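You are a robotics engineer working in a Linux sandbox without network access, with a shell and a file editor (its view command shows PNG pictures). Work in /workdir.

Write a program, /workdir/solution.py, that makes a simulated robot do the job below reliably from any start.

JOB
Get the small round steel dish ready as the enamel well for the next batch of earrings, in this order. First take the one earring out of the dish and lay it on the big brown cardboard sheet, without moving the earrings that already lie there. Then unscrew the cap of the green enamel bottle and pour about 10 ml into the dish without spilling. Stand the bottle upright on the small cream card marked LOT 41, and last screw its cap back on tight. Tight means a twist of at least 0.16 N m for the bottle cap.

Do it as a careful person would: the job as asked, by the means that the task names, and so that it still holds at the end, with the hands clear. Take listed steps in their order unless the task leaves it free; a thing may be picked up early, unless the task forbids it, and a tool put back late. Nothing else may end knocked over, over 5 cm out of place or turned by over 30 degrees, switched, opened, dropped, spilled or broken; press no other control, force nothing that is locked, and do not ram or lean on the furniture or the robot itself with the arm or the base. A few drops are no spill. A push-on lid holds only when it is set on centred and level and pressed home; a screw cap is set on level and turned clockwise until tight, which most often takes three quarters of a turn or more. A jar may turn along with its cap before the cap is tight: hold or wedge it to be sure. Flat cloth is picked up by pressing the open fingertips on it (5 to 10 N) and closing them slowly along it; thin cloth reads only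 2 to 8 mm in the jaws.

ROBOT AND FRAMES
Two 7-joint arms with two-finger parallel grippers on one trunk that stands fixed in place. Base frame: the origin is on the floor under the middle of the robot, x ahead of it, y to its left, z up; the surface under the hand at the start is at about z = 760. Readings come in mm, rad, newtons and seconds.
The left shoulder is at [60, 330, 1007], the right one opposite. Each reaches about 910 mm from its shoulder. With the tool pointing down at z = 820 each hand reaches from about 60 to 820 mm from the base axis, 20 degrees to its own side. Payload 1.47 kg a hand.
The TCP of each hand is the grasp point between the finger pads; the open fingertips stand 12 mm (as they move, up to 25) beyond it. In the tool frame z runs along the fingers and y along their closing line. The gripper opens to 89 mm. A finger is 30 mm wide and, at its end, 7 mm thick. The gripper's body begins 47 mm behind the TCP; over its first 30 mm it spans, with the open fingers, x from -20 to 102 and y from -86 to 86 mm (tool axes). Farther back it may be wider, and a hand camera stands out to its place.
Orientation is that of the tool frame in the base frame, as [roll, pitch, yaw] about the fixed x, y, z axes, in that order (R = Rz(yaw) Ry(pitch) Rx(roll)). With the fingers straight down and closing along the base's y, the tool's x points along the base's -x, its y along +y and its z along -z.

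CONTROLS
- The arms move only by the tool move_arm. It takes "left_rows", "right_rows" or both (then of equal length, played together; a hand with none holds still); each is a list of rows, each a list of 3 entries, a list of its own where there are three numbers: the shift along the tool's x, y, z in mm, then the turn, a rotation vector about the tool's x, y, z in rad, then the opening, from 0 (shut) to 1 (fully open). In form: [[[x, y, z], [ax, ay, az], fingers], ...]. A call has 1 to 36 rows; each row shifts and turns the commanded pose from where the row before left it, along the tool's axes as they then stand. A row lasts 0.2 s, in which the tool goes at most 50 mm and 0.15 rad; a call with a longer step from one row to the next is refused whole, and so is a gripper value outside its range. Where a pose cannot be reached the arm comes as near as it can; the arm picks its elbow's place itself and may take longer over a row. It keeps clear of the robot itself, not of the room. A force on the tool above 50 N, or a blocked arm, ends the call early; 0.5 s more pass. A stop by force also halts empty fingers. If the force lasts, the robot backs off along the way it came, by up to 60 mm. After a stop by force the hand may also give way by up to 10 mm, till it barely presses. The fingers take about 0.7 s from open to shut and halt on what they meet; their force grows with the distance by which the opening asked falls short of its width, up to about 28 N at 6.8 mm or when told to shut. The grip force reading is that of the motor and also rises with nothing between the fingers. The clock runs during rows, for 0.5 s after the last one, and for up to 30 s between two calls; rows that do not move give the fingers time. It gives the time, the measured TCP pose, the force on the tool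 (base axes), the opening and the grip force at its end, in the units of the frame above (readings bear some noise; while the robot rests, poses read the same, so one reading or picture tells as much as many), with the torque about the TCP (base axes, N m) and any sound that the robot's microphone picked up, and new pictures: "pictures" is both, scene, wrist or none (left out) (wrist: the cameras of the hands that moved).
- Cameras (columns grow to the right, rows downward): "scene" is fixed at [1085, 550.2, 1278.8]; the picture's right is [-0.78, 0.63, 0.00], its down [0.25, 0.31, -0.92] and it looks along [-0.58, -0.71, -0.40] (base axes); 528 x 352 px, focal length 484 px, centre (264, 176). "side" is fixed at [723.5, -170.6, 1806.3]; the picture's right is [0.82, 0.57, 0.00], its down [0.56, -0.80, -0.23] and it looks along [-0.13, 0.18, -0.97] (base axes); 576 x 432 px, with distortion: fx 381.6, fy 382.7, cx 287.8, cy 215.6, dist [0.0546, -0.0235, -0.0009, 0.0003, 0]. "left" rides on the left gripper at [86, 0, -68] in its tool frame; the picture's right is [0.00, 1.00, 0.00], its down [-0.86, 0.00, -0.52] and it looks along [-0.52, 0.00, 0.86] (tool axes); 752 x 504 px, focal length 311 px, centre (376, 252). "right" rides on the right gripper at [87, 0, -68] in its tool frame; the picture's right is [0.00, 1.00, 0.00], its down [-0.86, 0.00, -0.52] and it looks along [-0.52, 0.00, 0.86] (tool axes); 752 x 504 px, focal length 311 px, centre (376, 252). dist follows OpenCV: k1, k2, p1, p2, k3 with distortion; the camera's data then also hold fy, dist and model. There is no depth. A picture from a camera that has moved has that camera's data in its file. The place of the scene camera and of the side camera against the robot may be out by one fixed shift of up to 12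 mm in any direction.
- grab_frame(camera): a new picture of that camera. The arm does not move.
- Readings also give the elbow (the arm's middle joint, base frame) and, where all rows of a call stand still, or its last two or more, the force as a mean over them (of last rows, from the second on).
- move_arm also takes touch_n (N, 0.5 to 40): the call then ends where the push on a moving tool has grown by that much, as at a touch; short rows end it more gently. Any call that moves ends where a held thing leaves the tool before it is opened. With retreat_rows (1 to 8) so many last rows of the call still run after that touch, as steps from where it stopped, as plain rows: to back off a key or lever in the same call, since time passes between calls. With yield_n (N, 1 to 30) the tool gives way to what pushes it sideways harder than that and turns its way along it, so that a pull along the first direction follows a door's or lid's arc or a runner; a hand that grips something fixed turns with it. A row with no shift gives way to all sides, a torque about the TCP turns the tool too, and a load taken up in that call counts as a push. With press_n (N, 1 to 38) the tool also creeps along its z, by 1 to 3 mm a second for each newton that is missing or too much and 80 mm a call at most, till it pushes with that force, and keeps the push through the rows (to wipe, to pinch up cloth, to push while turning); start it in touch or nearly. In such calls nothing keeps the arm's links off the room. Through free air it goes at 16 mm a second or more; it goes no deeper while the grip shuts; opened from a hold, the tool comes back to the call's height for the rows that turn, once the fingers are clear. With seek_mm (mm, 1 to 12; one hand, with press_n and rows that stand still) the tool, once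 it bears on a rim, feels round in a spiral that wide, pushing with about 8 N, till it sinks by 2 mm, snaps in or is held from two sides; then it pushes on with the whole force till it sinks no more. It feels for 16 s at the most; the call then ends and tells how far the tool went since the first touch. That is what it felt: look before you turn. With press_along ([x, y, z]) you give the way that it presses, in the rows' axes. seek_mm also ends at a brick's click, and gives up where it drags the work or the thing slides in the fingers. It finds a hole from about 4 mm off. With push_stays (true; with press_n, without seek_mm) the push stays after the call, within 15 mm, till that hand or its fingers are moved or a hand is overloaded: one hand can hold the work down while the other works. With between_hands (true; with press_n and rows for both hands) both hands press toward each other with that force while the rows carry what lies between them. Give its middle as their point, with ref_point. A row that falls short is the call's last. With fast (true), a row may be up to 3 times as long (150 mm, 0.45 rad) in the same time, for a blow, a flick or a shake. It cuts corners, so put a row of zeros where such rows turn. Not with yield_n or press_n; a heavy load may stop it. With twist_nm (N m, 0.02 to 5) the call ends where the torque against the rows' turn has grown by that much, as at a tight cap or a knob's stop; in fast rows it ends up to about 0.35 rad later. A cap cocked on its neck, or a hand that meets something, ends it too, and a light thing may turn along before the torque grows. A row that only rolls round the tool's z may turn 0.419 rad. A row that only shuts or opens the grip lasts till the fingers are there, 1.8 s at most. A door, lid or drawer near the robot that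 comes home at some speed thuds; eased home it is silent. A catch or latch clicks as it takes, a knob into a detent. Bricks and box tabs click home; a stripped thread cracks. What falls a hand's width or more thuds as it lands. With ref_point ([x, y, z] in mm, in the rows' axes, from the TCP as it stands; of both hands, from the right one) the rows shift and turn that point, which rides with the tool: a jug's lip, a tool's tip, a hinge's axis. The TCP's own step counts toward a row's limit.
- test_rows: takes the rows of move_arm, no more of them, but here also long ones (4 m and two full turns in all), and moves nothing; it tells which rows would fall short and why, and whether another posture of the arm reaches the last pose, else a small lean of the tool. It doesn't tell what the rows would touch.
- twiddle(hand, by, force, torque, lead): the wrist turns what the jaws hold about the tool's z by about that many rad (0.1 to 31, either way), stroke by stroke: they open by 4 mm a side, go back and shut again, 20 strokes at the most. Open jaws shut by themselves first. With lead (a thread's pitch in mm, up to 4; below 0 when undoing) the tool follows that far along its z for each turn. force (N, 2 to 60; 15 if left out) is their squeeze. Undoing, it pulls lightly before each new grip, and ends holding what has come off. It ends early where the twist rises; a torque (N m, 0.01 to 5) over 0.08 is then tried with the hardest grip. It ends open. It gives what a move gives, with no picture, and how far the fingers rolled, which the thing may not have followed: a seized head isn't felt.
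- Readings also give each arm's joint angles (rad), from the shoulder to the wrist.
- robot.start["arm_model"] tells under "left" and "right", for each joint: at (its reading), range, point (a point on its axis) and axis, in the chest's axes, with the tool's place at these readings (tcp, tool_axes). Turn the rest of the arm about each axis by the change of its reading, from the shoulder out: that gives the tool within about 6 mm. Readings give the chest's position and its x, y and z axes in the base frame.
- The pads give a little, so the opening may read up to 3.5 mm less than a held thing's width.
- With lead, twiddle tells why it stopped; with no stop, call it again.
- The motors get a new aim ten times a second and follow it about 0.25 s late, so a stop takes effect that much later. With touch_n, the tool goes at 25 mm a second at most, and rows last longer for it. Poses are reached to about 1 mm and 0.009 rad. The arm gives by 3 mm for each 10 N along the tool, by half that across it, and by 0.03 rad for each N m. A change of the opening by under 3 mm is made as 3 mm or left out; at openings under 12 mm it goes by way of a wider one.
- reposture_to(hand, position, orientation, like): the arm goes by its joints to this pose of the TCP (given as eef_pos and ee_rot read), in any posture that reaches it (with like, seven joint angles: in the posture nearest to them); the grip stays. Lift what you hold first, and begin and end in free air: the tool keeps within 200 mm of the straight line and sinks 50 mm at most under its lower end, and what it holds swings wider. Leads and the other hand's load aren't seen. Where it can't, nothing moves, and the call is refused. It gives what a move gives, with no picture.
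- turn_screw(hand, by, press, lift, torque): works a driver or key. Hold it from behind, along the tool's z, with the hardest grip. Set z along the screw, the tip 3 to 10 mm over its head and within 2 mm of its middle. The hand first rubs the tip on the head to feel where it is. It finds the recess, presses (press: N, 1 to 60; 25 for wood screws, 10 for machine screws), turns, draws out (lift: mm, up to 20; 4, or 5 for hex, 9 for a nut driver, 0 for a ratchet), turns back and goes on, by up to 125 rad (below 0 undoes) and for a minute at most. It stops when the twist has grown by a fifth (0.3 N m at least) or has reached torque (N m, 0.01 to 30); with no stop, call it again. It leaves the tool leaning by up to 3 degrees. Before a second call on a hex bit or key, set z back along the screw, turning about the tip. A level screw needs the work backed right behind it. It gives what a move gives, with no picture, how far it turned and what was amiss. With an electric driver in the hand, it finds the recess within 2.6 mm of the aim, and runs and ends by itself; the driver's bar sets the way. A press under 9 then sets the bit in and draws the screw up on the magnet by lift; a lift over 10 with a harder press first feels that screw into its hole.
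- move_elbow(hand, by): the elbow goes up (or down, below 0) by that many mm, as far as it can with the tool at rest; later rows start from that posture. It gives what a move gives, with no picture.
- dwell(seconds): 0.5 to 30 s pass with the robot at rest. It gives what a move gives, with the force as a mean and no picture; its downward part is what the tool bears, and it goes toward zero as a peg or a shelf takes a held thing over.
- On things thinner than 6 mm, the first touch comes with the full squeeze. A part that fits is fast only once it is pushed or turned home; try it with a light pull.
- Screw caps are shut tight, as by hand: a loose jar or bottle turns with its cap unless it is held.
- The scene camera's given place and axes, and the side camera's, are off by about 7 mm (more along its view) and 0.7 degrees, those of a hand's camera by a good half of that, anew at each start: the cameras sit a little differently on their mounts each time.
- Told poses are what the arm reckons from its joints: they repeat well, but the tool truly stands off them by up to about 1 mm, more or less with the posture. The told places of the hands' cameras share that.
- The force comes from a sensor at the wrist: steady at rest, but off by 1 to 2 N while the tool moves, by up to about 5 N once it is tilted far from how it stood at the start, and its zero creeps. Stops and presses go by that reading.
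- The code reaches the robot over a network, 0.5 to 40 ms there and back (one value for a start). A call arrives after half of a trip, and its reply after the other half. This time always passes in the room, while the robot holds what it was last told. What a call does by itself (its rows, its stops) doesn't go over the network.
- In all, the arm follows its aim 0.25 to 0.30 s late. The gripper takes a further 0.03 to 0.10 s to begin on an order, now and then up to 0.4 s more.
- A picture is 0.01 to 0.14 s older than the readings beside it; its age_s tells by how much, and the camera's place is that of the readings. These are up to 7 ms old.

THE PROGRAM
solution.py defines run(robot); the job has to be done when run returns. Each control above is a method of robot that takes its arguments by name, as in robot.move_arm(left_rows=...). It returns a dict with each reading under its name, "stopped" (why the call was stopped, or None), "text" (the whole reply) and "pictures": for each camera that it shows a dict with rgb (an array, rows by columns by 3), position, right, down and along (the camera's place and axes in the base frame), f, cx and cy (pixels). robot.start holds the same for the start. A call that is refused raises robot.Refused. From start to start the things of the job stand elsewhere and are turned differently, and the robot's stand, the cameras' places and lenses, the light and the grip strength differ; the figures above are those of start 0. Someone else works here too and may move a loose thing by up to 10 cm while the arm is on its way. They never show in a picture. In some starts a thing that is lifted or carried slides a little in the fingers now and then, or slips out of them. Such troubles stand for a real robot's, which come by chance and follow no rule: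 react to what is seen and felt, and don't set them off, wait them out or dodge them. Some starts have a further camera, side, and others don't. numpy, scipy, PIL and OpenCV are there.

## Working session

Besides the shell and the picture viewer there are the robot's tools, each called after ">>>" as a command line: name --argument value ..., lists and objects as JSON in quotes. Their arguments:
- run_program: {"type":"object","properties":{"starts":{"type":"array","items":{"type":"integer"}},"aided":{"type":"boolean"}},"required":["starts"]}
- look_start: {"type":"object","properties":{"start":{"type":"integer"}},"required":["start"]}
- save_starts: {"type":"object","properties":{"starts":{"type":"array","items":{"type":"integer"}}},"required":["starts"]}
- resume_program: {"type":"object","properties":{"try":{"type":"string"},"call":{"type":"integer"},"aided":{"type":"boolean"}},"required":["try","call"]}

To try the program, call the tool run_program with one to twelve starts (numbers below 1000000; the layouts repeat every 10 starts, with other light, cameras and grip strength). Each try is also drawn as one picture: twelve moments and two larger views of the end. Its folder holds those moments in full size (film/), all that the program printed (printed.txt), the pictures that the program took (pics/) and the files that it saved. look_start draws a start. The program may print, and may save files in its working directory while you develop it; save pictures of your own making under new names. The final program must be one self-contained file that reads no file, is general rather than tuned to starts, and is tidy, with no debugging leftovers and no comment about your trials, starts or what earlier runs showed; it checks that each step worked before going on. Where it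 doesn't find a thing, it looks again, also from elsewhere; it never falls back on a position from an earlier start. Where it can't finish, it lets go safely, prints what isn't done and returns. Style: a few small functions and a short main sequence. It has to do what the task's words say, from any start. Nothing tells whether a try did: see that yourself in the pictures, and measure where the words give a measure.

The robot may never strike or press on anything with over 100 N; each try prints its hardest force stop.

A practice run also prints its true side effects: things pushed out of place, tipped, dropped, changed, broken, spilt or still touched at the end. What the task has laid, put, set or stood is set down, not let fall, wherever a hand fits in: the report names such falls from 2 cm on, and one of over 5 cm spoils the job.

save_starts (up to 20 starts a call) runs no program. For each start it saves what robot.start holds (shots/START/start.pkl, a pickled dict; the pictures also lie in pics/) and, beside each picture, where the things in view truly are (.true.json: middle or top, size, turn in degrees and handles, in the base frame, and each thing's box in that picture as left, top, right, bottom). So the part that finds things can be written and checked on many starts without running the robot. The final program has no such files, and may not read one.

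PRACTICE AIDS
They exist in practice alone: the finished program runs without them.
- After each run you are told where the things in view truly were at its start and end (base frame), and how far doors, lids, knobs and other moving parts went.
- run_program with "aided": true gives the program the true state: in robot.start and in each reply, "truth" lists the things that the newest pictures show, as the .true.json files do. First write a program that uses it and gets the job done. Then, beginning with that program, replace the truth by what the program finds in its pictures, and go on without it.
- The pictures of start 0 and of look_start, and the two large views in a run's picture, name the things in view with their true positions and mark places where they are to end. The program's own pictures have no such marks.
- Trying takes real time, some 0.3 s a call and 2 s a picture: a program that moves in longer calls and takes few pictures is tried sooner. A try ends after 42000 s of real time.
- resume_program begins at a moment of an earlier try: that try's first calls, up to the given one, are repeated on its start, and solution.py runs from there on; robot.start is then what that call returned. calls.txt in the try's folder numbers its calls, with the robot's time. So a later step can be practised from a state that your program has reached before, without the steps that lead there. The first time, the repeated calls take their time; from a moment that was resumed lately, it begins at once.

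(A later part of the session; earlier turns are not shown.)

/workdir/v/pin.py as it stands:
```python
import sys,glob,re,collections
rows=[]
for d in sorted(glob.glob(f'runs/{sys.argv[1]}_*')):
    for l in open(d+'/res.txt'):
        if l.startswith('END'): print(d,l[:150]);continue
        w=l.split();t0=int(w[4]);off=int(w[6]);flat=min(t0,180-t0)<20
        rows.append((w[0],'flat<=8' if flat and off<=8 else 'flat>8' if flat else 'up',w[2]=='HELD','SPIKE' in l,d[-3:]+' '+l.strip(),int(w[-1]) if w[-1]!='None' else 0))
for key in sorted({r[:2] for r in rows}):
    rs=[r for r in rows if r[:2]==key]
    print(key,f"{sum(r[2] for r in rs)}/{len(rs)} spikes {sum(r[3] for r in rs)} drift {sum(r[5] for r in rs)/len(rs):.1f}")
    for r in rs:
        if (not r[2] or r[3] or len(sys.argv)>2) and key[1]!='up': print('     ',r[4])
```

>>> run_program --starts '[100,101,102,103,104,105,106,107,108,109]' --aided true

```text
start 100: the program ran to its end; ended at 725 s after 631 calls; force stops 1, the hardest at 50 N; side effects: earring dish was pushed out of place; picture: runs/055_start100/film.png
truly, at the start (base frame, mm): cardboard sheet middle [758.0, -184.0, 762.0], turned 90.0 degrees; green enamel bottle middle [639.0, 145.0, 806.0], turned -72.0 degrees; steel dish middle [590.0, -60.0, 774.0], turned 90.0 degrees; lot card middle [480.0, 20.0, 760.0], turned 90.0 degrees; bottle cap middle [515.0, 330.0, 852.0], turned 90.0 degrees; bottle cap middle [570.0, 275.0, 852.0], turned 90.0 degrees; black enamel bottle middle [515.0, 330.0, 808.0], turned 90.0 degrees; bottle cap middle [639.0, 145.0, 848.0], turned -72.0 degrees; yellow enamel bottle middle [570.0, 275.0, 808.0], turned 90.0 degrees; bottle cap middle [575.0, 385.0, 852.0], turned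 90.0 degrees; bottle cap middle [510.0, 450.0, 864.0], turned -90.0 degrees; spray button middle [685.0, 86.0, 861.0], slid to -0.0 (shut 0.0, open 5.0)
truly, at the end (base frame, mm): green earring middle [682.0, -15.0, 769.0], turned 85.0 degrees; cardboard sheet middle [758.0, -184.0, 762.0], turned 90.0 degrees; green enamel bottle middle [639.0, 145.0, 806.0], turned -72.0 degrees; steel dish middle [683.0, -11.0, 774.0], turned 83.0 degrees; lot card middle [480.0, 20.0, 760.0], turned 90.0 degrees; red earring middle [716.0, -25.0, 770.0], turned -69.0 degrees; red earring middle [727.0, -17.0, 769.0], turned -130.0 degrees; red earring middle [725.0, -11.0, 770.0], turned 28.0 degrees; red earring middle [720.0, -11.0, 764.0], turned 137.0 degrees; red earring middle [732.0, -17.0, 767.0], turned 176.0 degrees; red earring middle [715.0, -23.0, 762.0], turned 108.0 degrees; red earring middle [714.0, -36.0, 766.0], turned -37.0 degrees; red earring middle [719.0, -28.0, 767.0], turned -105.0 degrees; red earring middle [728.0, -40.0, 771.0], turned 82.0 degrees; red earring middle [717.0, -27.0, 763.0], turned -2.0 degrees; red earring middle [729.0, -14.0, 768.0], turned -33.0 degrees
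truly, parts that move: spray button slides from 0 (shut) to 5 (open) mm: -0 at the start, -0 to -0 on the way, -0 at the end
Done.

start 101: the program ran to its end; ended at 746 s after 631 calls; force stops 1, the hardest at 57 N; side effects: earring dish was pushed out of place; picture: runs/055_start101/film.png
truly, at the start (base frame, mm): cardboard sheet middle [808.0, -183.0, 762.0], turned 90.0 degrees; green enamel bottle middle [718.0, 210.0, 806.0], turned 7.0 degrees; steel dish middle [640.0, -60.0, 774.0], turned 90.0 degrees; lot card middle [532.0, 69.0, 760.0], turned -114.0 degrees; bottle cap middle [565.0, 330.0, 852.0], turned 90.0 degrees; bottle cap middle [620.0, 275.0, 852.0], turned 90.0 degrees; black enamel bottle middle [565.0, 330.0, 808.0], turned 90.0 degrees; yellow enamel bottle middle [620.0, 275.0, 808.0], turned 90.0 degrees; bottle cap middle [560.0, 450.0, 864.0], turned -90.0 degrees; bottle cap middle [625.0, 385.0, 852.0], turned 90.0 degrees; bottle cap middle [718.0, 210.0, 848.0], turned 7.0 degrees; spray button middle [735.0, 87.0, 861.0], slid to -0.0 (shut 0.0, open 5.0)
truly, at the end (base frame, mm): green earring middle [690.0, 24.0, 769.0], turned -134.0 degrees; cardboard sheet middle [808.0, -183.0, 762.0], turned 90.0 degrees; green enamel bottle middle [718.0, 210.0, 806.0], turned 7.0 degrees; steel dish middle [691.0, 20.0, 774.0], turned 105.0 degrees; lot card middle [532.0, 69.0, 760.0], turned -114.0 degrees; spray button middle [735.0, 87.0, 861.0], slid to -0.0 (shut 0.0, open 5.0); thinner spray bottle middle [735.0, 87.0, 805.0], turned 30.0 degrees; red earring middle [767.0, -12.0, 765.0], turned 136.0 degrees; red earring middle [763.0, -24.0, 772.0], turned -55.0 degrees; red earring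 middle [762.0, -23.0, 762.0], turned 94.0 degrees; red earring middle [765.0, -25.0, 769.0], turned -87.0 degrees; red earring middle [773.0, -12.0, 770.0], turned 30.0 degrees; red earring middle [762.0, -33.0, 768.0], turned -22.0 degrees; red earring middle [776.0, -17.0, 770.0], turned -125.0 degrees; red earring middle [781.0, -17.0, 767.0], turned 179.0 degrees; red earring middle [766.0, -26.0, 764.0], turned -7.0 degrees
truly, parts that move: spray button slides from 0 (shut) to 5 (open) mm: -0 at the start, -0 to -0 on the way, -0 at the end
Done.

start 102: the program ran to its end; ended at 681 s after 618 calls; force stops 4, the hardest at 76 N; side effects: earring dish was pushed out of place; picture: runs/055_start102/film.png
truly, at the start (base frame, mm): green earring middle [590.0, -60.0, 769.0], turned 90.0 degrees; cardboard sheet middle [758.0, -183.0, 762.0], turned 90.0 degrees; green enamel bottle middle [802.0, 65.0, 806.0], turned -55.0 degrees; steel dish middle [590.0, -60.0, 774.0], turned 90.0 degrees; lot card middle [483.0, -7.0, 760.0], turned 8.0 degrees; bottle cap middle [570.0, 275.0, 852.0], turned 90.0 degrees; bottle cap middle [515.0, 330.0, 852.0], turned 90.0 degrees; spray button middle [685.0, 87.0, 861.0], slid to -0.0 (shut 0.0, open 5.0); yellow enamel bottle middle [570.0, 275.0, 808.0], turned 90.0 degrees; black enamel bottle middle [515.0, 330.0, 808.0], turned 90.0 degrees; bottle cap middle [575.0, 385.0, 852.0], turned 90.0 degrees; thinner spray bottle middle [685.0, 87.0, 805.0], turned 30.0 degrees; bottle cap middle [742.0, 125.0, 837.0], turned 90.0 degrees; bottle cap middle [510.0, 450.0, 864.0], turned -90.0 degrees; white enamel bottle middle [575.0, 385.0, 808.0], turned 90.0 degrees; red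 enamel bottle middle [742.0, 125.0, 800.0], turned 90.0 degrees
truly, at the end (base frame, mm): green earring middle [706.0, -1.0, 769.0], turned 165.0 degrees; cardboard sheet middle [758.0, -183.0, 762.0], turned 90.0 degrees; green enamel bottle middle [802.0, 65.0, 806.0], turned -55.0 degrees; steel dish middle [695.0, 10.0, 774.0], turned 61.0 degrees; lot card middle [483.0, -7.0, 760.0], turned 8.0 degrees; red earring middle [711.0, -28.0, 771.0], turned -48.0 degrees; spray button middle [685.0, 87.0, 861.0], slid to -0.0 (shut 0.0, open 5.0); red earring middle [729.0, -19.0, 771.0], turned -119.0 degrees; red earring middle [727.0, -12.0, 770.0], turned 43.0 degrees; red earring middle [733.0, -17.0, 768.0], turned -178.0 degrees; red earring middle [721.0, -15.0, 765.0], turned 149.0 degrees; red earring middle [712.0, -24.0, 762.0], turned 96.0 degrees; red earring middle [715.0, -29.0, 769.0], turned -67.0 degrees; red earring middle [727.0, -39.0, 771.0], turned 85.0 degrees; red earring middle [713.0, -37.0, 766.0], turned -18.0 degrees; red earring middle [730.0, -15.0, 768.0], turned -22.0 degrees
truly, parts that move: spray button slides from 0 (shut) to 5 (open) mm: -0 at the start, -0 to -0 on the way, -0 at the end
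Done.

start 103: the program ran to its end; ended at 435 s after 384 calls; force stops 2, the hardest at 56 N; side effects: earring dish was pushed out of place; earring stock green is still touched; picture: runs/055_start103/film.png
truly, at the start (base frame, mm): green earring middle [640.0, -110.0, 769.0], turned 90.0 degrees; cardboard sheet middle [808.0, -233.0, 762.0], turned 90.0 degrees; green enamel bottle middle [875.0, 190.0, 806.0], turned -125.0 degrees; steel dish middle [640.0, -110.0, 774.0], turned 90.0 degrees; lot card middle [530.0, -30.0, 760.0], turned 90.0 degrees; bottle cap middle [565.0, 280.0, 852.0], turned 90.0 degrees; bottle cap middle [620.0, 225.0, 852.0], turned 90.0 degrees; black enamel bottle middle [565.0, 280.0, 808.0], turned 90.0 degrees; bottle cap middle [560.0, 400.0, 864.0], turned -90.0 degrees; bottle cap middle [625.0, 335.0, 852.0], turned 90.0 degrees; yellow enamel bottle middle [620.0, 225.0, 808.0], turned 90.0 degrees; hardener bottle middle [560.0, 400.0, 814.0], turned -90.0 degrees; white enamel bottle middle [625.0, 335.0, 808.0], turned 90.0 degrees; spray button middle [735.0, 37.0, 861.0], slid to -0.0 (shut 0.0, open 5.0); wooden stirrer middle [565.0, 497.0, 828.0], turned 90.0 degrees; stick tin middle [565.0, 480.0, 795.0], turned 90.0 degrees
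truly, at the end (base frame, mm): green earring middle [566.0, -173.0, 973.0], turned 151.0 degrees; cardboard sheet middle [808.0, -233.0, 762.0], turned 90.0 degrees; green enamel bottle middle [875.0, 190.0, 806.0], turned -125.0 degrees; steel dish middle [710.0, -63.0, 774.0], turned 91.0 degrees; lot card middle [530.0, -30.0, 760.0], turned 90.0 degrees; bottle cap middle [565.0, 280.0, 852.0], turned 90.0 degrees; bottle cap middle [560.0, 400.0, 864.0], turned -90.0 degrees; black enamel bottle middle [565.0, 280.0, 808.0], turned 90.0 degrees; hardener bottle middle [560.0, 400.0, 814.0], turned -90.0 degrees; bottle cap middle [620.0, 225.0, 852.0], turned 90.0 degrees; bottle cap middle [625.0, 335.0, 852.0], turned 90.0 degrees; spray button middle [735.0, 37.0, 861.0], slid to -0.0 (shut 0.0, open 5.0); red earring middle [763.0, -74.0, 772.0], turned -55.0 degrees; red earring middle [762.0, -83.0, 768.0], turned -22.0 degrees; yellow enamel bottle middle [620.0, 225.0, 808.0], turned 90.0 degrees; white enamel bottle middle [625.0, 335.0, 808.0], turned 90.0 degrees
truly, parts that move: spray button slides from 0 (shut) to 5 (open) mm: -0 at the start, -0 to -0 on the way, -0 at the end
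Not done: t (the earring is not to be seen).

start 104: the program ran to its end; ended at 742 s after 645 calls; force stops 1, the hardest at 50 N; side effects: earring dish was pushed out of place; picture: runs/055_start104/film.png
truly, at the start (base frame, mm): green earring middle [590.0, -110.0, 769.0], turned 90.0 degrees; cardboard sheet middle [758.0, -233.0, 762.0], turned 90.0 degrees; green enamel bottle middle [828.0, 103.0, 806.0], turned -35.0 degrees; steel dish middle [590.0, -110.0, 774.0], turned 90.0 degrees; lot card middle [471.0, 1.0, 760.0], turned 84.0 degrees; bottle cap middle [515.0, 280.0, 852.0], turned 90.0 degrees; bottle cap middle [570.0, 225.0, 852.0], turned 90.0 degrees; black enamel bottle middle [515.0, 280.0, 808.0], turned 90.0 degrees; bottle cap middle [510.0, 400.0, 864.0], turned -90.0 degrees; bottle cap middle [575.0, 335.0, 852.0], turned 90.0 degrees; spray button middle [685.0, 37.0, 861.0], slid to -0.0 (shut 0.0, open 5.0); yellow enamel bottle middle [570.0, 225.0, 808.0], turned 90.0 degrees; hardener bottle middle [510.0, 400.0, 814.0], turned -90.0 degrees; white enamel bottle middle [575.0, 335.0, 808.0], turned 90.0 degrees; thinner spray bottle middle [685.0, 37.0, 805.0], turned 30.0 degrees
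truly, at the end (base frame, mm): green earring middle [712.0, -42.0, 769.0], turned 122.0 degrees; cardboard sheet middle [759.0, -234.0, 762.0], turned 90.0 degrees; green enamel bottle middle [828.0, 103.0, 806.0], turned -35.0 degrees; steel dish middle [713.0, -46.0, 774.0], turned 84.0 degrees; lot card middle [471.0, 1.0, 760.0], turned 84.0 degrees; red earring middle [747.0, -67.0, 770.0], turned -145.0 degrees; red earring middle [723.0, -84.0, 766.0], turned -118.0 degrees; red earring middle [750.0, -66.0, 766.0], turned 134.0 degrees; red earring middle [720.0, -89.0, 766.0], turned -57.0 degrees; red earring middle [735.0, -78.0, 762.0], turned 76.0 degrees; red earring middle [732.0, -97.0, 768.0], turned 66.0 degrees; red earring middle [745.0, -61.0, 762.0], turned -76.0 degrees; red earring middle [749.0, -50.0, 763.0], turned 100.0 degrees; red earring middle [750.0, -63.0, 768.0], turned -46.0 degrees; red earring middle [734.0, -90.0, 767.0], turned 5.0 degrees; red earring middle [749.0, -75.0, 762.0], turned 129.0 degrees
truly, parts that move: spray button slides from 0 (shut) to 5 (open) mm: -0 at the start, -0 to -0 on the way, -0 at the end
Done.

start 105: the program ran to its end; ended at 704 s after 647 calls; force stops 2, the hardest at 50 N; side effects: earring dish was pushed out of place; picture: runs/055_start105/film.png
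truly, at the start (base frame, mm): green earring middle [590.0, -110.0, 769.0], turned 90.0 degrees; cardboard sheet middle [758.0, -233.0, 762.0], turned 90.0 degrees; green enamel bottle middle [887.0, 88.0, 806.0], turned 13.0 degrees; steel dish middle [590.0, -110.0, 774.0], turned 90.0 degrees; lot card middle [471.0, 8.0, 760.0], turned -178.0 degrees; bottle cap middle [570.0, 225.0, 852.0], turned 90.0 degrees; bottle cap middle [515.0, 280.0, 852.0], turned 90.0 degrees; yellow enamel bottle middle [570.0, 225.0, 808.0], turned 90.0 degrees; black enamel bottle middle [515.0, 280.0, 808.0], turned 90.0 degrees; bottle cap middle [575.0, 335.0, 852.0], turned 90.0 degrees; bottle cap middle [510.0, 400.0, 864.0], turned -90.0 degrees; spray button middle [685.0, 37.0, 861.0], slid to -0.0 (shut 0.0, open 5.0); white enamel bottle middle [575.0, 335.0, 808.0], turned 90.0 degrees; hardener bottle middle [510.0, 400.0, 814.0], turned -90.0 degrees; thinner spray bottle middle [685.0, 37.0, 805.0], turned 30.0 degrees; bottle cap middle [742.0, 75.0, 837.0], turned 90.0 degrees
truly, at the end (base frame, mm): green earring middle [674.0, -56.0, 769.0], turned -142.0 degrees; cardboard sheet middle [758.0, -233.0, 762.0], turned 90.0 degrees; green enamel bottle middle [887.0, 88.0, 806.0], turned 13.0 degrees; steel dish middle [676.0, -53.0, 774.0], turned 87.0 degrees; lot card middle [471.0, 8.0, 760.0], turned -178.0 degrees; red earring middle [713.0, -74.0, 772.0], turned -55.0 degrees; red earring middle [712.0, -83.0, 768.0], turned -22.0 degrees; red earring middle [715.0, -75.0, 769.0], turned -87.0 degrees; red earring middle [717.0, -62.0, 765.0], turned 136.0 degrees; red earring middle [712.0, -73.0, 762.0], turned 94.0 degrees; red earring middle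 [726.0, -67.0, 770.0], turned -125.0 degrees; red earring middle [723.0, -62.0, 770.0], turned 30.0 degrees; spray button middle [685.0, 37.0, 861.0], slid to -0.0 (shut 0.0, open 5.0); red earring middle [731.0, -67.0, 767.0], turned 179.0 degrees; red earring middle [726.0, -88.0, 771.0], turned 82.0 degrees; red earring middle [716.0, -76.0, 764.0], turned -7.0 degrees
truly, parts that move: spray button slides from 0 (shut) to 5 (open) mm: -0 at the start, -0 to -0 on the way, -0 at the end
Done.

start 106: the program ran to its end; ended at 703 s after 642 calls; force stops 3, the hardest at 50 N; side effects: earring dish was pushed out of place; picture: runs/055_start106/film.png
truly, at the start (base frame, mm): green earring middle [590.0, -60.0, 769.0], turned 90.0 degrees; cardboard sheet middle [758.0, -183.0, 762.0], turned 90.0 degrees; green enamel bottle middle [818.0, 239.0, 806.0], turned -128.0 degrees; steel dish middle [590.0, -60.0, 774.0], turned 90.0 degrees; lot card middle [488.0, -102.0, 760.0], turned 0.0 degrees; bottle cap middle [515.0, 330.0, 852.0], turned 90.0 degrees; bottle cap middle [570.0, 275.0, 852.0], turned 90.0 degrees; black enamel bottle middle [515.0, 330.0, 808.0], turned 90.0 degrees; yellow enamel bottle middle [570.0, 275.0, 808.0], turned 90.0 degrees; bottle cap middle [575.0, 385.0, 852.0], turned 90.0 degrees; bottle cap middle [510.0, 450.0, 864.0], turned -90.0 degrees; white enamel bottle middle [575.0, 385.0, 808.0], turned 90.0 degrees; spray button middle [685.0, 87.0, 861.0], slid to -0.0 (shut 0.0, open 5.0); hardener bottle middle [510.0, 450.0, 814.0], turned -90.0 degrees; thinner spray bottle middle [685.0, 87.0, 805.0], turned 30.0 degrees; mixing cup middle [685.0, 320.0, 786.0], turned 90.0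 degrees
truly, at the end (base frame, mm): green earring middle [669.0, 11.0, 769.0], turned -123.0 degrees; cardboard sheet middle [758.0, -183.0, 762.0], turned 90.0 degrees; green enamel bottle middle [818.0, 239.0, 806.0], turned -128.0 degrees; steel dish middle [672.0, 3.0, 774.0], turned 80.0 degrees; lot card middle [488.0, -102.0, 760.0], turned 0.0 degrees; spray button middle [685.0, 87.0, 861.0], slid to -0.0 (shut 0.0, open 5.0); red earring middle [713.0, -24.0, 772.0], turned -55.0 degrees; red earring middle [717.0, -12.0, 765.0], turned 136.0 degrees; red earring middle [723.0, -12.0, 770.0], turned 30.0 degrees; red earring middle [715.0, -25.0, 769.0], turned -87.0 degrees; red earring middle [712.0, -33.0, 768.0], turned -22.0 degrees; red earring middle [726.0, -17.0, 770.0], turned -125.0 degrees; red earring middle [712.0, -23.0, 762.0], turned 94.0 degrees; red earring middle [731.0, -17.0, 767.0], turned 179.0 degrees; red earring middle [726.0, -38.0, 771.0], turned 82.0 degrees; red earring middle [716.0, -26.0, 764.0], turned -7.0 degrees
truly, parts that move: spray button slides from 0 (shut) to 5 (open) mm: -0 at the start, -0 to -0 on the way, -0 at the end
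Done.

start 107: the program ran to its end; ended at 682 s after 594 calls; force stops 2, the hardest at 50 N; side effects: earring dish was pushed out of place; picture: runs/055_start107/film.png
truly, at the start (base frame, mm): cardboard sheet middle [808.0, -184.0, 762.0], turned 90.0 degrees; green enamel bottle middle [542.0, 141.0, 806.0], turned -92.0 degrees; steel dish middle [640.0, -60.0, 774.0], turned 90.0 degrees; lot card middle [542.0, 58.0, 760.0], turned -104.0 degrees; bottle cap middle [542.0, 141.0, 848.0], turned -92.0 degrees; bottle cap middle [565.0, 330.0, 852.0], turned 90.0 degrees; bottle cap middle [620.0, 275.0, 852.0], turned 90.0 degrees; black enamel bottle middle [565.0, 330.0, 808.0], turned 90.0 degrees; yellow enamel bottle middle [620.0, 275.0, 808.0], turned 90.0 degrees; bottle cap middle [560.0, 450.0, 864.0], turned -90.0 degrees; bottle cap middle [625.0, 385.0, 852.0], turned 90.0 degrees; white enamel bottle middle [625.0, 385.0, 808.0], turned 90.0 degrees; hardener bottle middle [560.0, 450.0, 814.0], turned -90.0 degrees; spray button middle [735.0, 86.0, 861.0], slid to -0.0 (shut 0.0, open 5.0); thinner spray bottle middle [735.0, 86.0, 805.0], turned 30.0 degrees; wooden stirrer middle [565.0, 547.0, 828.0], turned 90.0 degrees
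truly, at the end (base frame, mm): green earring middle [732.0, -19.0, 769.0], turned 86.0 degrees; cardboard sheet middle [808.0, -184.0, 762.0], turned 90.0 degrees; green enamel bottle middle [542.0, 141.0, 806.0], turned -92.0 degrees; steel dish middle [725.0, -13.0, 774.0], turned 110.0 degrees; lot card middle [542.0, 58.0, 760.0], turned -104.0 degrees; red earring middle [762.0, -25.0, 772.0], turned -56.0 degrees; red earring middle [762.0, -34.0, 768.0], turned -24.0 degrees; red earring middle [766.0, -26.0, 769.0], turned -88.0 degrees; red earring middle [767.0, -12.0, 765.0], turned 136.0 degrees; red earring middle [762.0, -23.0, 762.0], turned 94.0 degrees; red earring middle [776.0, -18.0, 770.0], turned -125.0 degrees; red earring middle [773.0, -12.0, 770.0], turned 30.0 degrees; red earring middle [766.0, -27.0, 764.0], turned -7.0 degrees; red earring middle [776.0, -39.0, 771.0], turned 82.0 degrees; red earring middle [781.0, -17.0, 767.0], turned 179.0 degrees; red earring middle [763.0, -35.0, 762.0], turned -101.0 degrees
truly, parts that move: spray button slides from 0 (shut) to 5 (open) mm: -0 at the start, -0 to -0 on the way, -0 at the end
Done.

start 108: the program ran to its end; ended at 631 s after 551 calls; force stops 1, the hardest at 50 N; side effects: earring dish was pushed out of place; picture: runs/055_start108/film.png
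truly, at the start (base frame, mm): green earring middle [590.0, -60.0, 769.0], turned 90.0 degrees; cardboard sheet middle [758.0, -183.0, 762.0], turned 90.0 degrees; green enamel bottle middle [587.0, 220.0, 806.0], turned 35.0 degrees; steel dish middle [590.0, -60.0, 774.0], turned 90.0 degrees; lot card middle [480.0, 20.0, 760.0], turned 90.0 degrees; bottle cap middle [515.0, 330.0, 852.0], turned 90.0 degrees; bottle cap middle [570.0, 275.0, 852.0], turned 90.0 degrees; bottle cap middle [587.0, 220.0, 848.0], turned 35.0 degrees; black enamel bottle middle [515.0, 330.0, 808.0], turned 90.0 degrees; yellow enamel bottle middle [570.0, 275.0, 808.0], turned 90.0 degrees; bottle cap middle [575.0, 385.0, 852.0], turned 90.0 degrees; bottle cap middle [510.0, 450.0, 864.0], turned -90.0 degrees; spray button middle [685.0, 87.0, 861.0], slid to -0.0 (shut 0.0, open 5.0); white enamel bottle middle [575.0, 385.0, 808.0], turned 90.0 degrees; hardener bottle middle [510.0, 450.0, 814.0], turned -90.0 degrees; thinner spray bottle middle [685.0, 87.0, 805.0], turned 30.0 degrees
truly, at the end (base frame, mm): green earring middle [645.0, 36.0, 773.0], turned 16.0 degrees; cardboard sheet middle [766.0, -184.0, 762.0], turned 85.0 degrees; green enamel bottle middle [587.0, 220.0, 806.0], turned 35.0 degrees; steel dish middle [671.0, 24.0, 774.0], turned 85.0 degrees; lot card middle [480.0, 20.0, 760.0], turned 90.0 degrees; thinner spray bottle middle [685.0, 87.0, 805.0], turned 31.0 degrees; spray button middle [685.0, 87.0, 861.0], slid to -0.0 (shut 0.0, open 5.0); red earring middle [713.0, -24.0, 772.0], turned -55.0 degrees; red earring middle [717.0, -12.0, 765.0], turned 136.0 degrees; red earring middle [712.0, -23.0, 762.0], turned 94.0 degrees;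 red earring middle [715.0, -25.0, 769.0], turned -88.0 degrees; red earring middle [712.0, -33.0, 768.0], turned -22.0 degrees; red earring middle [713.0, -34.0, 762.0], turned -101.0 degrees; red earring middle [716.0, -26.0, 764.0], turned -7.0 degrees; red earring middle [726.0, -17.0, 770.0], turned -125.0 degrees; red earring middle [723.0, -12.0, 770.0], turned 30.0 degrees
truly, parts that move: spray button slides from 0 (shut) to 5 (open) mm: -0 at the start, -0 to -0 on the way, -0 at the end
Done.

start 109: the program ran to its end; ended at 727 s after 633 calls; force stops 1, the hardest at 52 N; side effects: earring dish was pushed out of place; picture: runs/055_start109/film.png
truly, at the start (base frame, mm): green earring middle [590.0, -10.0, 769.0], turned 90.0 degrees; cardboard sheet middle [758.0, -133.0, 762.0], turned 90.0 degrees; green enamel bottle middle [677.0, 252.0, 806.0], turned 153.0 degrees; steel dish middle [590.0, -10.0, 774.0], turned 90.0 degrees; lot card middle [511.0, 104.0, 760.0], turned 76.0 degrees; bottle cap middle [515.0, 380.0, 852.0], turned 90.0 degrees; bottle cap middle [570.0, 325.0, 852.0], turned 90.0 degrees; black enamel bottle middle [515.0, 380.0, 808.0], turned 90.0 degrees; bottle cap middle [510.0, 500.0, 864.0], turned -90.0 degrees; bottle cap middle [575.0, 435.0, 852.0], turned 90.0 degrees; yellow enamel bottle middle [570.0, 325.0, 808.0], turned 90.0 degrees; white enamel bottle middle [575.0, 435.0, 808.0], turned 90.0 degrees; hardener bottle middle [510.0, 500.0, 814.0], turned -90.0 degrees; bottle cap middle [677.0, 252.0, 848.0], turned 153.0 degrees; spray button middle [684.0, 137.0, 861.0], slid to -0.0 (shut 0.0, open 5.0); wooden stirrer middle [515.0, 597.0, 828.0], turned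 90.0 degrees
truly, at the end (base frame, mm): green earring middle [659.0, 68.0, 773.0], turned 19.0 degrees; cardboard sheet middle [758.0, -133.0, 762.0], turned 90.0 degrees; green enamel bottle middle [677.0, 252.0, 806.0], turned 153.0 degrees; steel dish middle [663.0, 70.0, 774.0], turned 92.0 degrees; lot card middle [511.0, 104.0, 760.0], turned 76.0 degrees; spray button middle [684.0, 137.0, 861.0], slid to -0.0 (shut 0.0, open 5.0); thinner spray bottle middle [684.0, 137.0, 805.0], turned 30.0 degrees; red earring middle [712.0, 26.0, 772.0], turned -55.0 degrees; red earring middle [717.0, 38.0, 765.0], turned 136.0 degrees; red earring middle [723.0, 38.0, 770.0], turned 30.0 degrees; red earring middle [712.0, 27.0, 762.0], turned 94.0 degrees; red earring middle [715.0, 25.0, 769.0], turned -87.0 degrees; red earring middle [726.0, 33.0, 770.0], turned -125.0 degrees; red earring middle [712.0, 17.0, 768.0], turned -22.0 degrees; red earring middle [731.0, 33.0, 767.0], turned 179.0 degrees; red earring middle [716.0, 24.0, 764.0], turned -7.0 degrees
truly, parts that move: spray button slides from 0 (shut) to 5 (open) mm: -0 at the start, -0 to -0 on the way, -0 at the end
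Done.
```

```bash
cd /workdir; python v/pin.py 055 | cut -c1-170; for d in runs/055_*; do tail -1 $d/res.txt | cut -c1-120; done
```

```text
runs/055_start108 END z [645.0, 36.0, 773.0] 51 5

('base', 'flat<=8') 45/50 spikes 3 drift 4.5
      100 base 24 MISS t0 14 off 2 roll 792.6 | 0.0/-0.3/23! | 0.0>0.0 f 22.4 rel [-5.0, 22.0, 32.0] t 14 drift 8
      102 base 4 MISS t0 166 off 2 roll 792.5 | 13.1/0.9/0!SPIKE | 0.0>0.0 f 21.7 rel [3.0, -7.0, 31.0] t 166 drift 7
      103 base 0 HELD t0 14 off 0 roll 792.0 | 5.9/1.5/27!SPIKE | 5.9>5.9 f 27.0 rel [-4.0, 2.0, -4.0] t 71 drift 6
      103 base 9 MISS t0 14 off 1 roll 792.0 | 0.0/5.2/20! | 0.0>0.0 f 19.5 rel [-10.0, 2.0, 32.0] t 14 drift 8
      106 base 0 HELD t0 14 off 0 roll 791.9 | 6.1/-0.3/27!SPIKE | 6.1>6.1 f 27.0 rel [-1.0, 1.0, -14.0] t 80 drift 14
      106 base 21 MISS t0 166 off 4 roll 791.8 | 5.7/3.7/26 | 5.7>0.0 f 26.7 rel [20.0, 8.0, 27.0] t 14 drift 3
      107 base 19 MISS t0 14 off 3 roll 791.9 | 0.0/4.4/23 | 0.0>0.0 f 22.2 rel [7.0, 11.0, 25.0] t 14 drift 3
('o12', 'flat<=8') 49/52 spikes 7 drift 5.0
      102 o12 0 HELD t0 14 off 0 roll 792.8 | 4.5/2.9/26!SPIKE | 4.5>3.8 f 25.4 rel [1.0, 4.0, 1.0] t 25 drift 7
      103 o12 14 HELD t0 166 off 2 roll 791.9 | 3.3/5.1/25!SPIKE | 3.3>3.3 f 24.7 rel [-5.0, -6.0, -2.0] t 63 drift 10
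      105 o12 5 HELD t0 166 off 0 roll 791.8 | 5.9/0.2/27!SPIKE | 5.9>5.9 f 26.5 rel [-1.0, 1.0, -8.0] t 79 drift 2
      106 o12 2 HELD t0 14 off 4 roll 791.7 | 5.7/4.0/27!SPIKE | 5.7>5.7 f 27.1 rel [-4.0, 3.0, -1.0] t 52 drift 8
      107 o12 5 MISS t0 14 off 3 roll 791.8 | 7.6/2.3/4!SPIKE | 0.0>0.0 f 18.8 rel [-2.0, 5.0, 30.0] t 14 drift 2
      107 o12 25 MISS t0 166 off 6 roll 792.6 | 2.3/1.3/24 | 0.0>0.0 f 22.4 rel [10.0, 6.0, 22.0] t 166 drift 3
      108 o12 16 HELD t0 166 off 2 roll 792.0 | 5.9/-0.3/27!SPIKE | 5.9>5.9 f 26.8 rel [2.0, 0.0, -13.0] t 98 drift 10
      109 o12 0 MISS t0 14 off 0 roll 792.2 | 10.9/1.2/0!SPIKE | 0.0>0.0 f 22.6 rel [-12.0, 6.0, 31.0] t 14 drift 9
('o20', 'flat<=8') 48/51 spikes 7 drift 6.0
      100 o20 2 HELD t0 14 off 1 roll 792.2 | 4.4/3.4/26!SPIKE | 4.4>4.4 f 25.7 rel [-2.0, 5.0, 0.0] t 28 drift 4
      101 o20 6 HELD t0 14 off 4 roll 791.9 | 5.9/0.1/26!SPIKE | 5.9>5.9 f 26.9 rel [-2.0, -0.0, -7.0] t 90 drift 18
      102 o20 17 HELD t0 14 off 4 roll 792.2 | 6.1/3.1/27!SPIKE | 6.1>6.1 f 26.9 rel [1.0, -3.0, -2.0] t 61 drift 8
      102 o20 20 MISS t0 14 off 3 roll 792.0 | 13.1/0.1/28 | 0.0>0.0 f 22.2 rel [-5.0, 1.0, 8.0] t 117 drift 3
      104 o20 22 HELD t0 166 off 4 roll 791.4 | 5.5/3.8/26!SPIKE | 5.5>5.5 f 26.6 rel [-1.0, -4.0, -2.0] t 125 drift 4
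      105 o20 17 HELD t0 14 off 1 roll 791.7 | 5.6/4.2/27!SPIKE | 5.6>5.6 f 26.4 rel [-0.0, 3.0, -0.0] t 41 drift 6
      106 o20 16 HELD t0 166 off 3 roll 791.8 | 5.7/3.8/27!SPIKE | 5.7>5.7 f 27.1 rel [-1.0, -4.0, -1.0] t 133 drift 5
      107 o20 14 HELD t0 166 off 4 roll 791.6 | 6.1/0.6/27!SPIKE | 6.1>6.1 f 27.1 rel [-1.0, -1.0, -6.0] t 104 drift 6
      107 o20 23 MISS t0 14 off 6 roll 792.0 | 6.3/1.6/27 | 5.2>5.2 f 25.7 rel [2.0, -5.0, -0.0] t 32 drift 4
      109 o20 2 MISS t0 14 off 5 roll 792.2 | 12.9/0.1/28 | 0.0>0.0 f 22.7 rel [1.0, -4.0, 16.0] t 14 drift 3
('z', 'flat<=8') 1/2 spikes 0 drift 5.5
      107 z 24 MISS t0 14 off 8 roll 792.4 | 2.3/1.5/24 | 0.0>0.0 f 21.9 rel [6.0, -5.0, 19.0] t 169 drift 4
('z', 'flat>8') 26/35 spikes 1 drift 4.7
      101 z 24 MISS t0 14 off 18 roll 792.0 | 0.0/-0.5/22 | 0.0>0.0 f 22.7 rel [-10.0, 2.0, 21.0] t 14 drift 4
      102 z 14 MISS t0 166 off 16 roll 793.5 | 0.0/2.8/22 | 0.0>0.0 f 22.9 rel [10.0, 4.0, 19.0] t 179 drift 7
      102 z 15 MISS t0 179 off 22 roll 792.5 | 0.0/-1.3/22!SPIKE | 0.0>0.0 f 22.4 rel [-2.0, 1.0, 32.0] t 14 drift 6
      103 z 10 MISS t0 14 off 13 roll 792.2 | 0.0/4.3/20! | 0.0>0.0 f 20.3 rel [-2.0, 13.0, 32.0] t 14 drift 3
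      104 z 17 MISS t0 166 off 14 roll 791.6 | 3.0/2.6/25 | 0.0>0.0 f 22.1 rel [-0.0, -3.0, 14.0] t 28 drift 6
      107 z 20 MISS t0 14 off 9 roll 792.3 | 6.1/4.3/27 | 6.1>6.1 f 27.2 rel [5.0, -2.0, -2.0] t 46 drift 5
      107 z 21 MISS t0 14 off 16 roll 792.4 | 6.1/3.1/27 | 5.7>5.7 f 26.8 rel [7.0, -3.0, -1.0] t 37 drift 3
      108 z 3 MISS t0 14 off 14 roll 792.2 | 0.0/4.7/22 | 0.0>0.0 f 22.9 rel [-7.0, 6.0, 2.0] t 9 drift 2
      108 z 19 MISS t0 14 off 18 roll 792.7 | 3.6/1.5/25 | 0.0>0.0 f 22.8 rel [-10.0, 13.0, 18.0] t 51 drift 6
('z', 'up') 53/57 spikes 0 drift 7.1
z 25 HELD t0 14 off 12 roll 792.4 | 4.8/2.6/26 | 4.8>4.8 f 26.0 rel [-2.0, 4.0, 1.0] t 31 drift 2
z 25 HELD t0 14 off 16 roll 792.1 | 3.7/0.4/25 | 3.7>3.7 f 25.3 rel [-13.0, -6.0, -4.0] t 24 drift 5
z 25 HELD t0 90 off 1 roll 792.2 | 6.4/-0.4/27 | 6.4>6.4 f 27.1 rel [2.0, -0.0, -7.0] t 93 drift 11
o12 14 HELD t0 166 off 2 roll 791.9 | 3.3/5.1/25!SPIKE | 3.3>3.3 f 24.7 rel [-5.0, -6.0, -2.0] t 63 drift 10
o12 25 HELD t0 14 off 5 roll 791.2 | 5.9/0.0/27 | 5.9>5.9 f 26.7 rel [5.0, -0.0, -13.0] t 101 drift 4
o12 25 HELD t0 166 off 3 roll 791.9 | 5.9/-0.2/27 | 5.9>5.9 f 27.2 rel [-1.0, 0.0, -6.0] t 93 drift 3
z 25 HELD t0 167 off 21 roll 791.9 | 3.6/1.6/25 | 3.6>3.6 f 25.3 rel [-13.0, -6.0, -5.0] t 142 drift 0
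o12 25 MISS t0 166 off 6 roll 792.6 | 2.3/1.3/24 | 0.0>0.0 f 22.4 rel [10.0, 6.0, 22.0] t 166 drift 3
END z [645.0, 36.0, 773.0] 51 5
z 25 HELD t0 90 off 2 roll 792.3 | 6.4/-0.3/27 | 6.4>6.4 f 27.7 rel [-4.0, 0.0, -7.0] t 81 drift 2
```

```bash
cd /workdir && python final.py && wc -l solution.py
```

```text
unused arg move_earring left
unused arg pour left
unused arg stand_on_card left
943 lines; longest 129
942 solution.py
```

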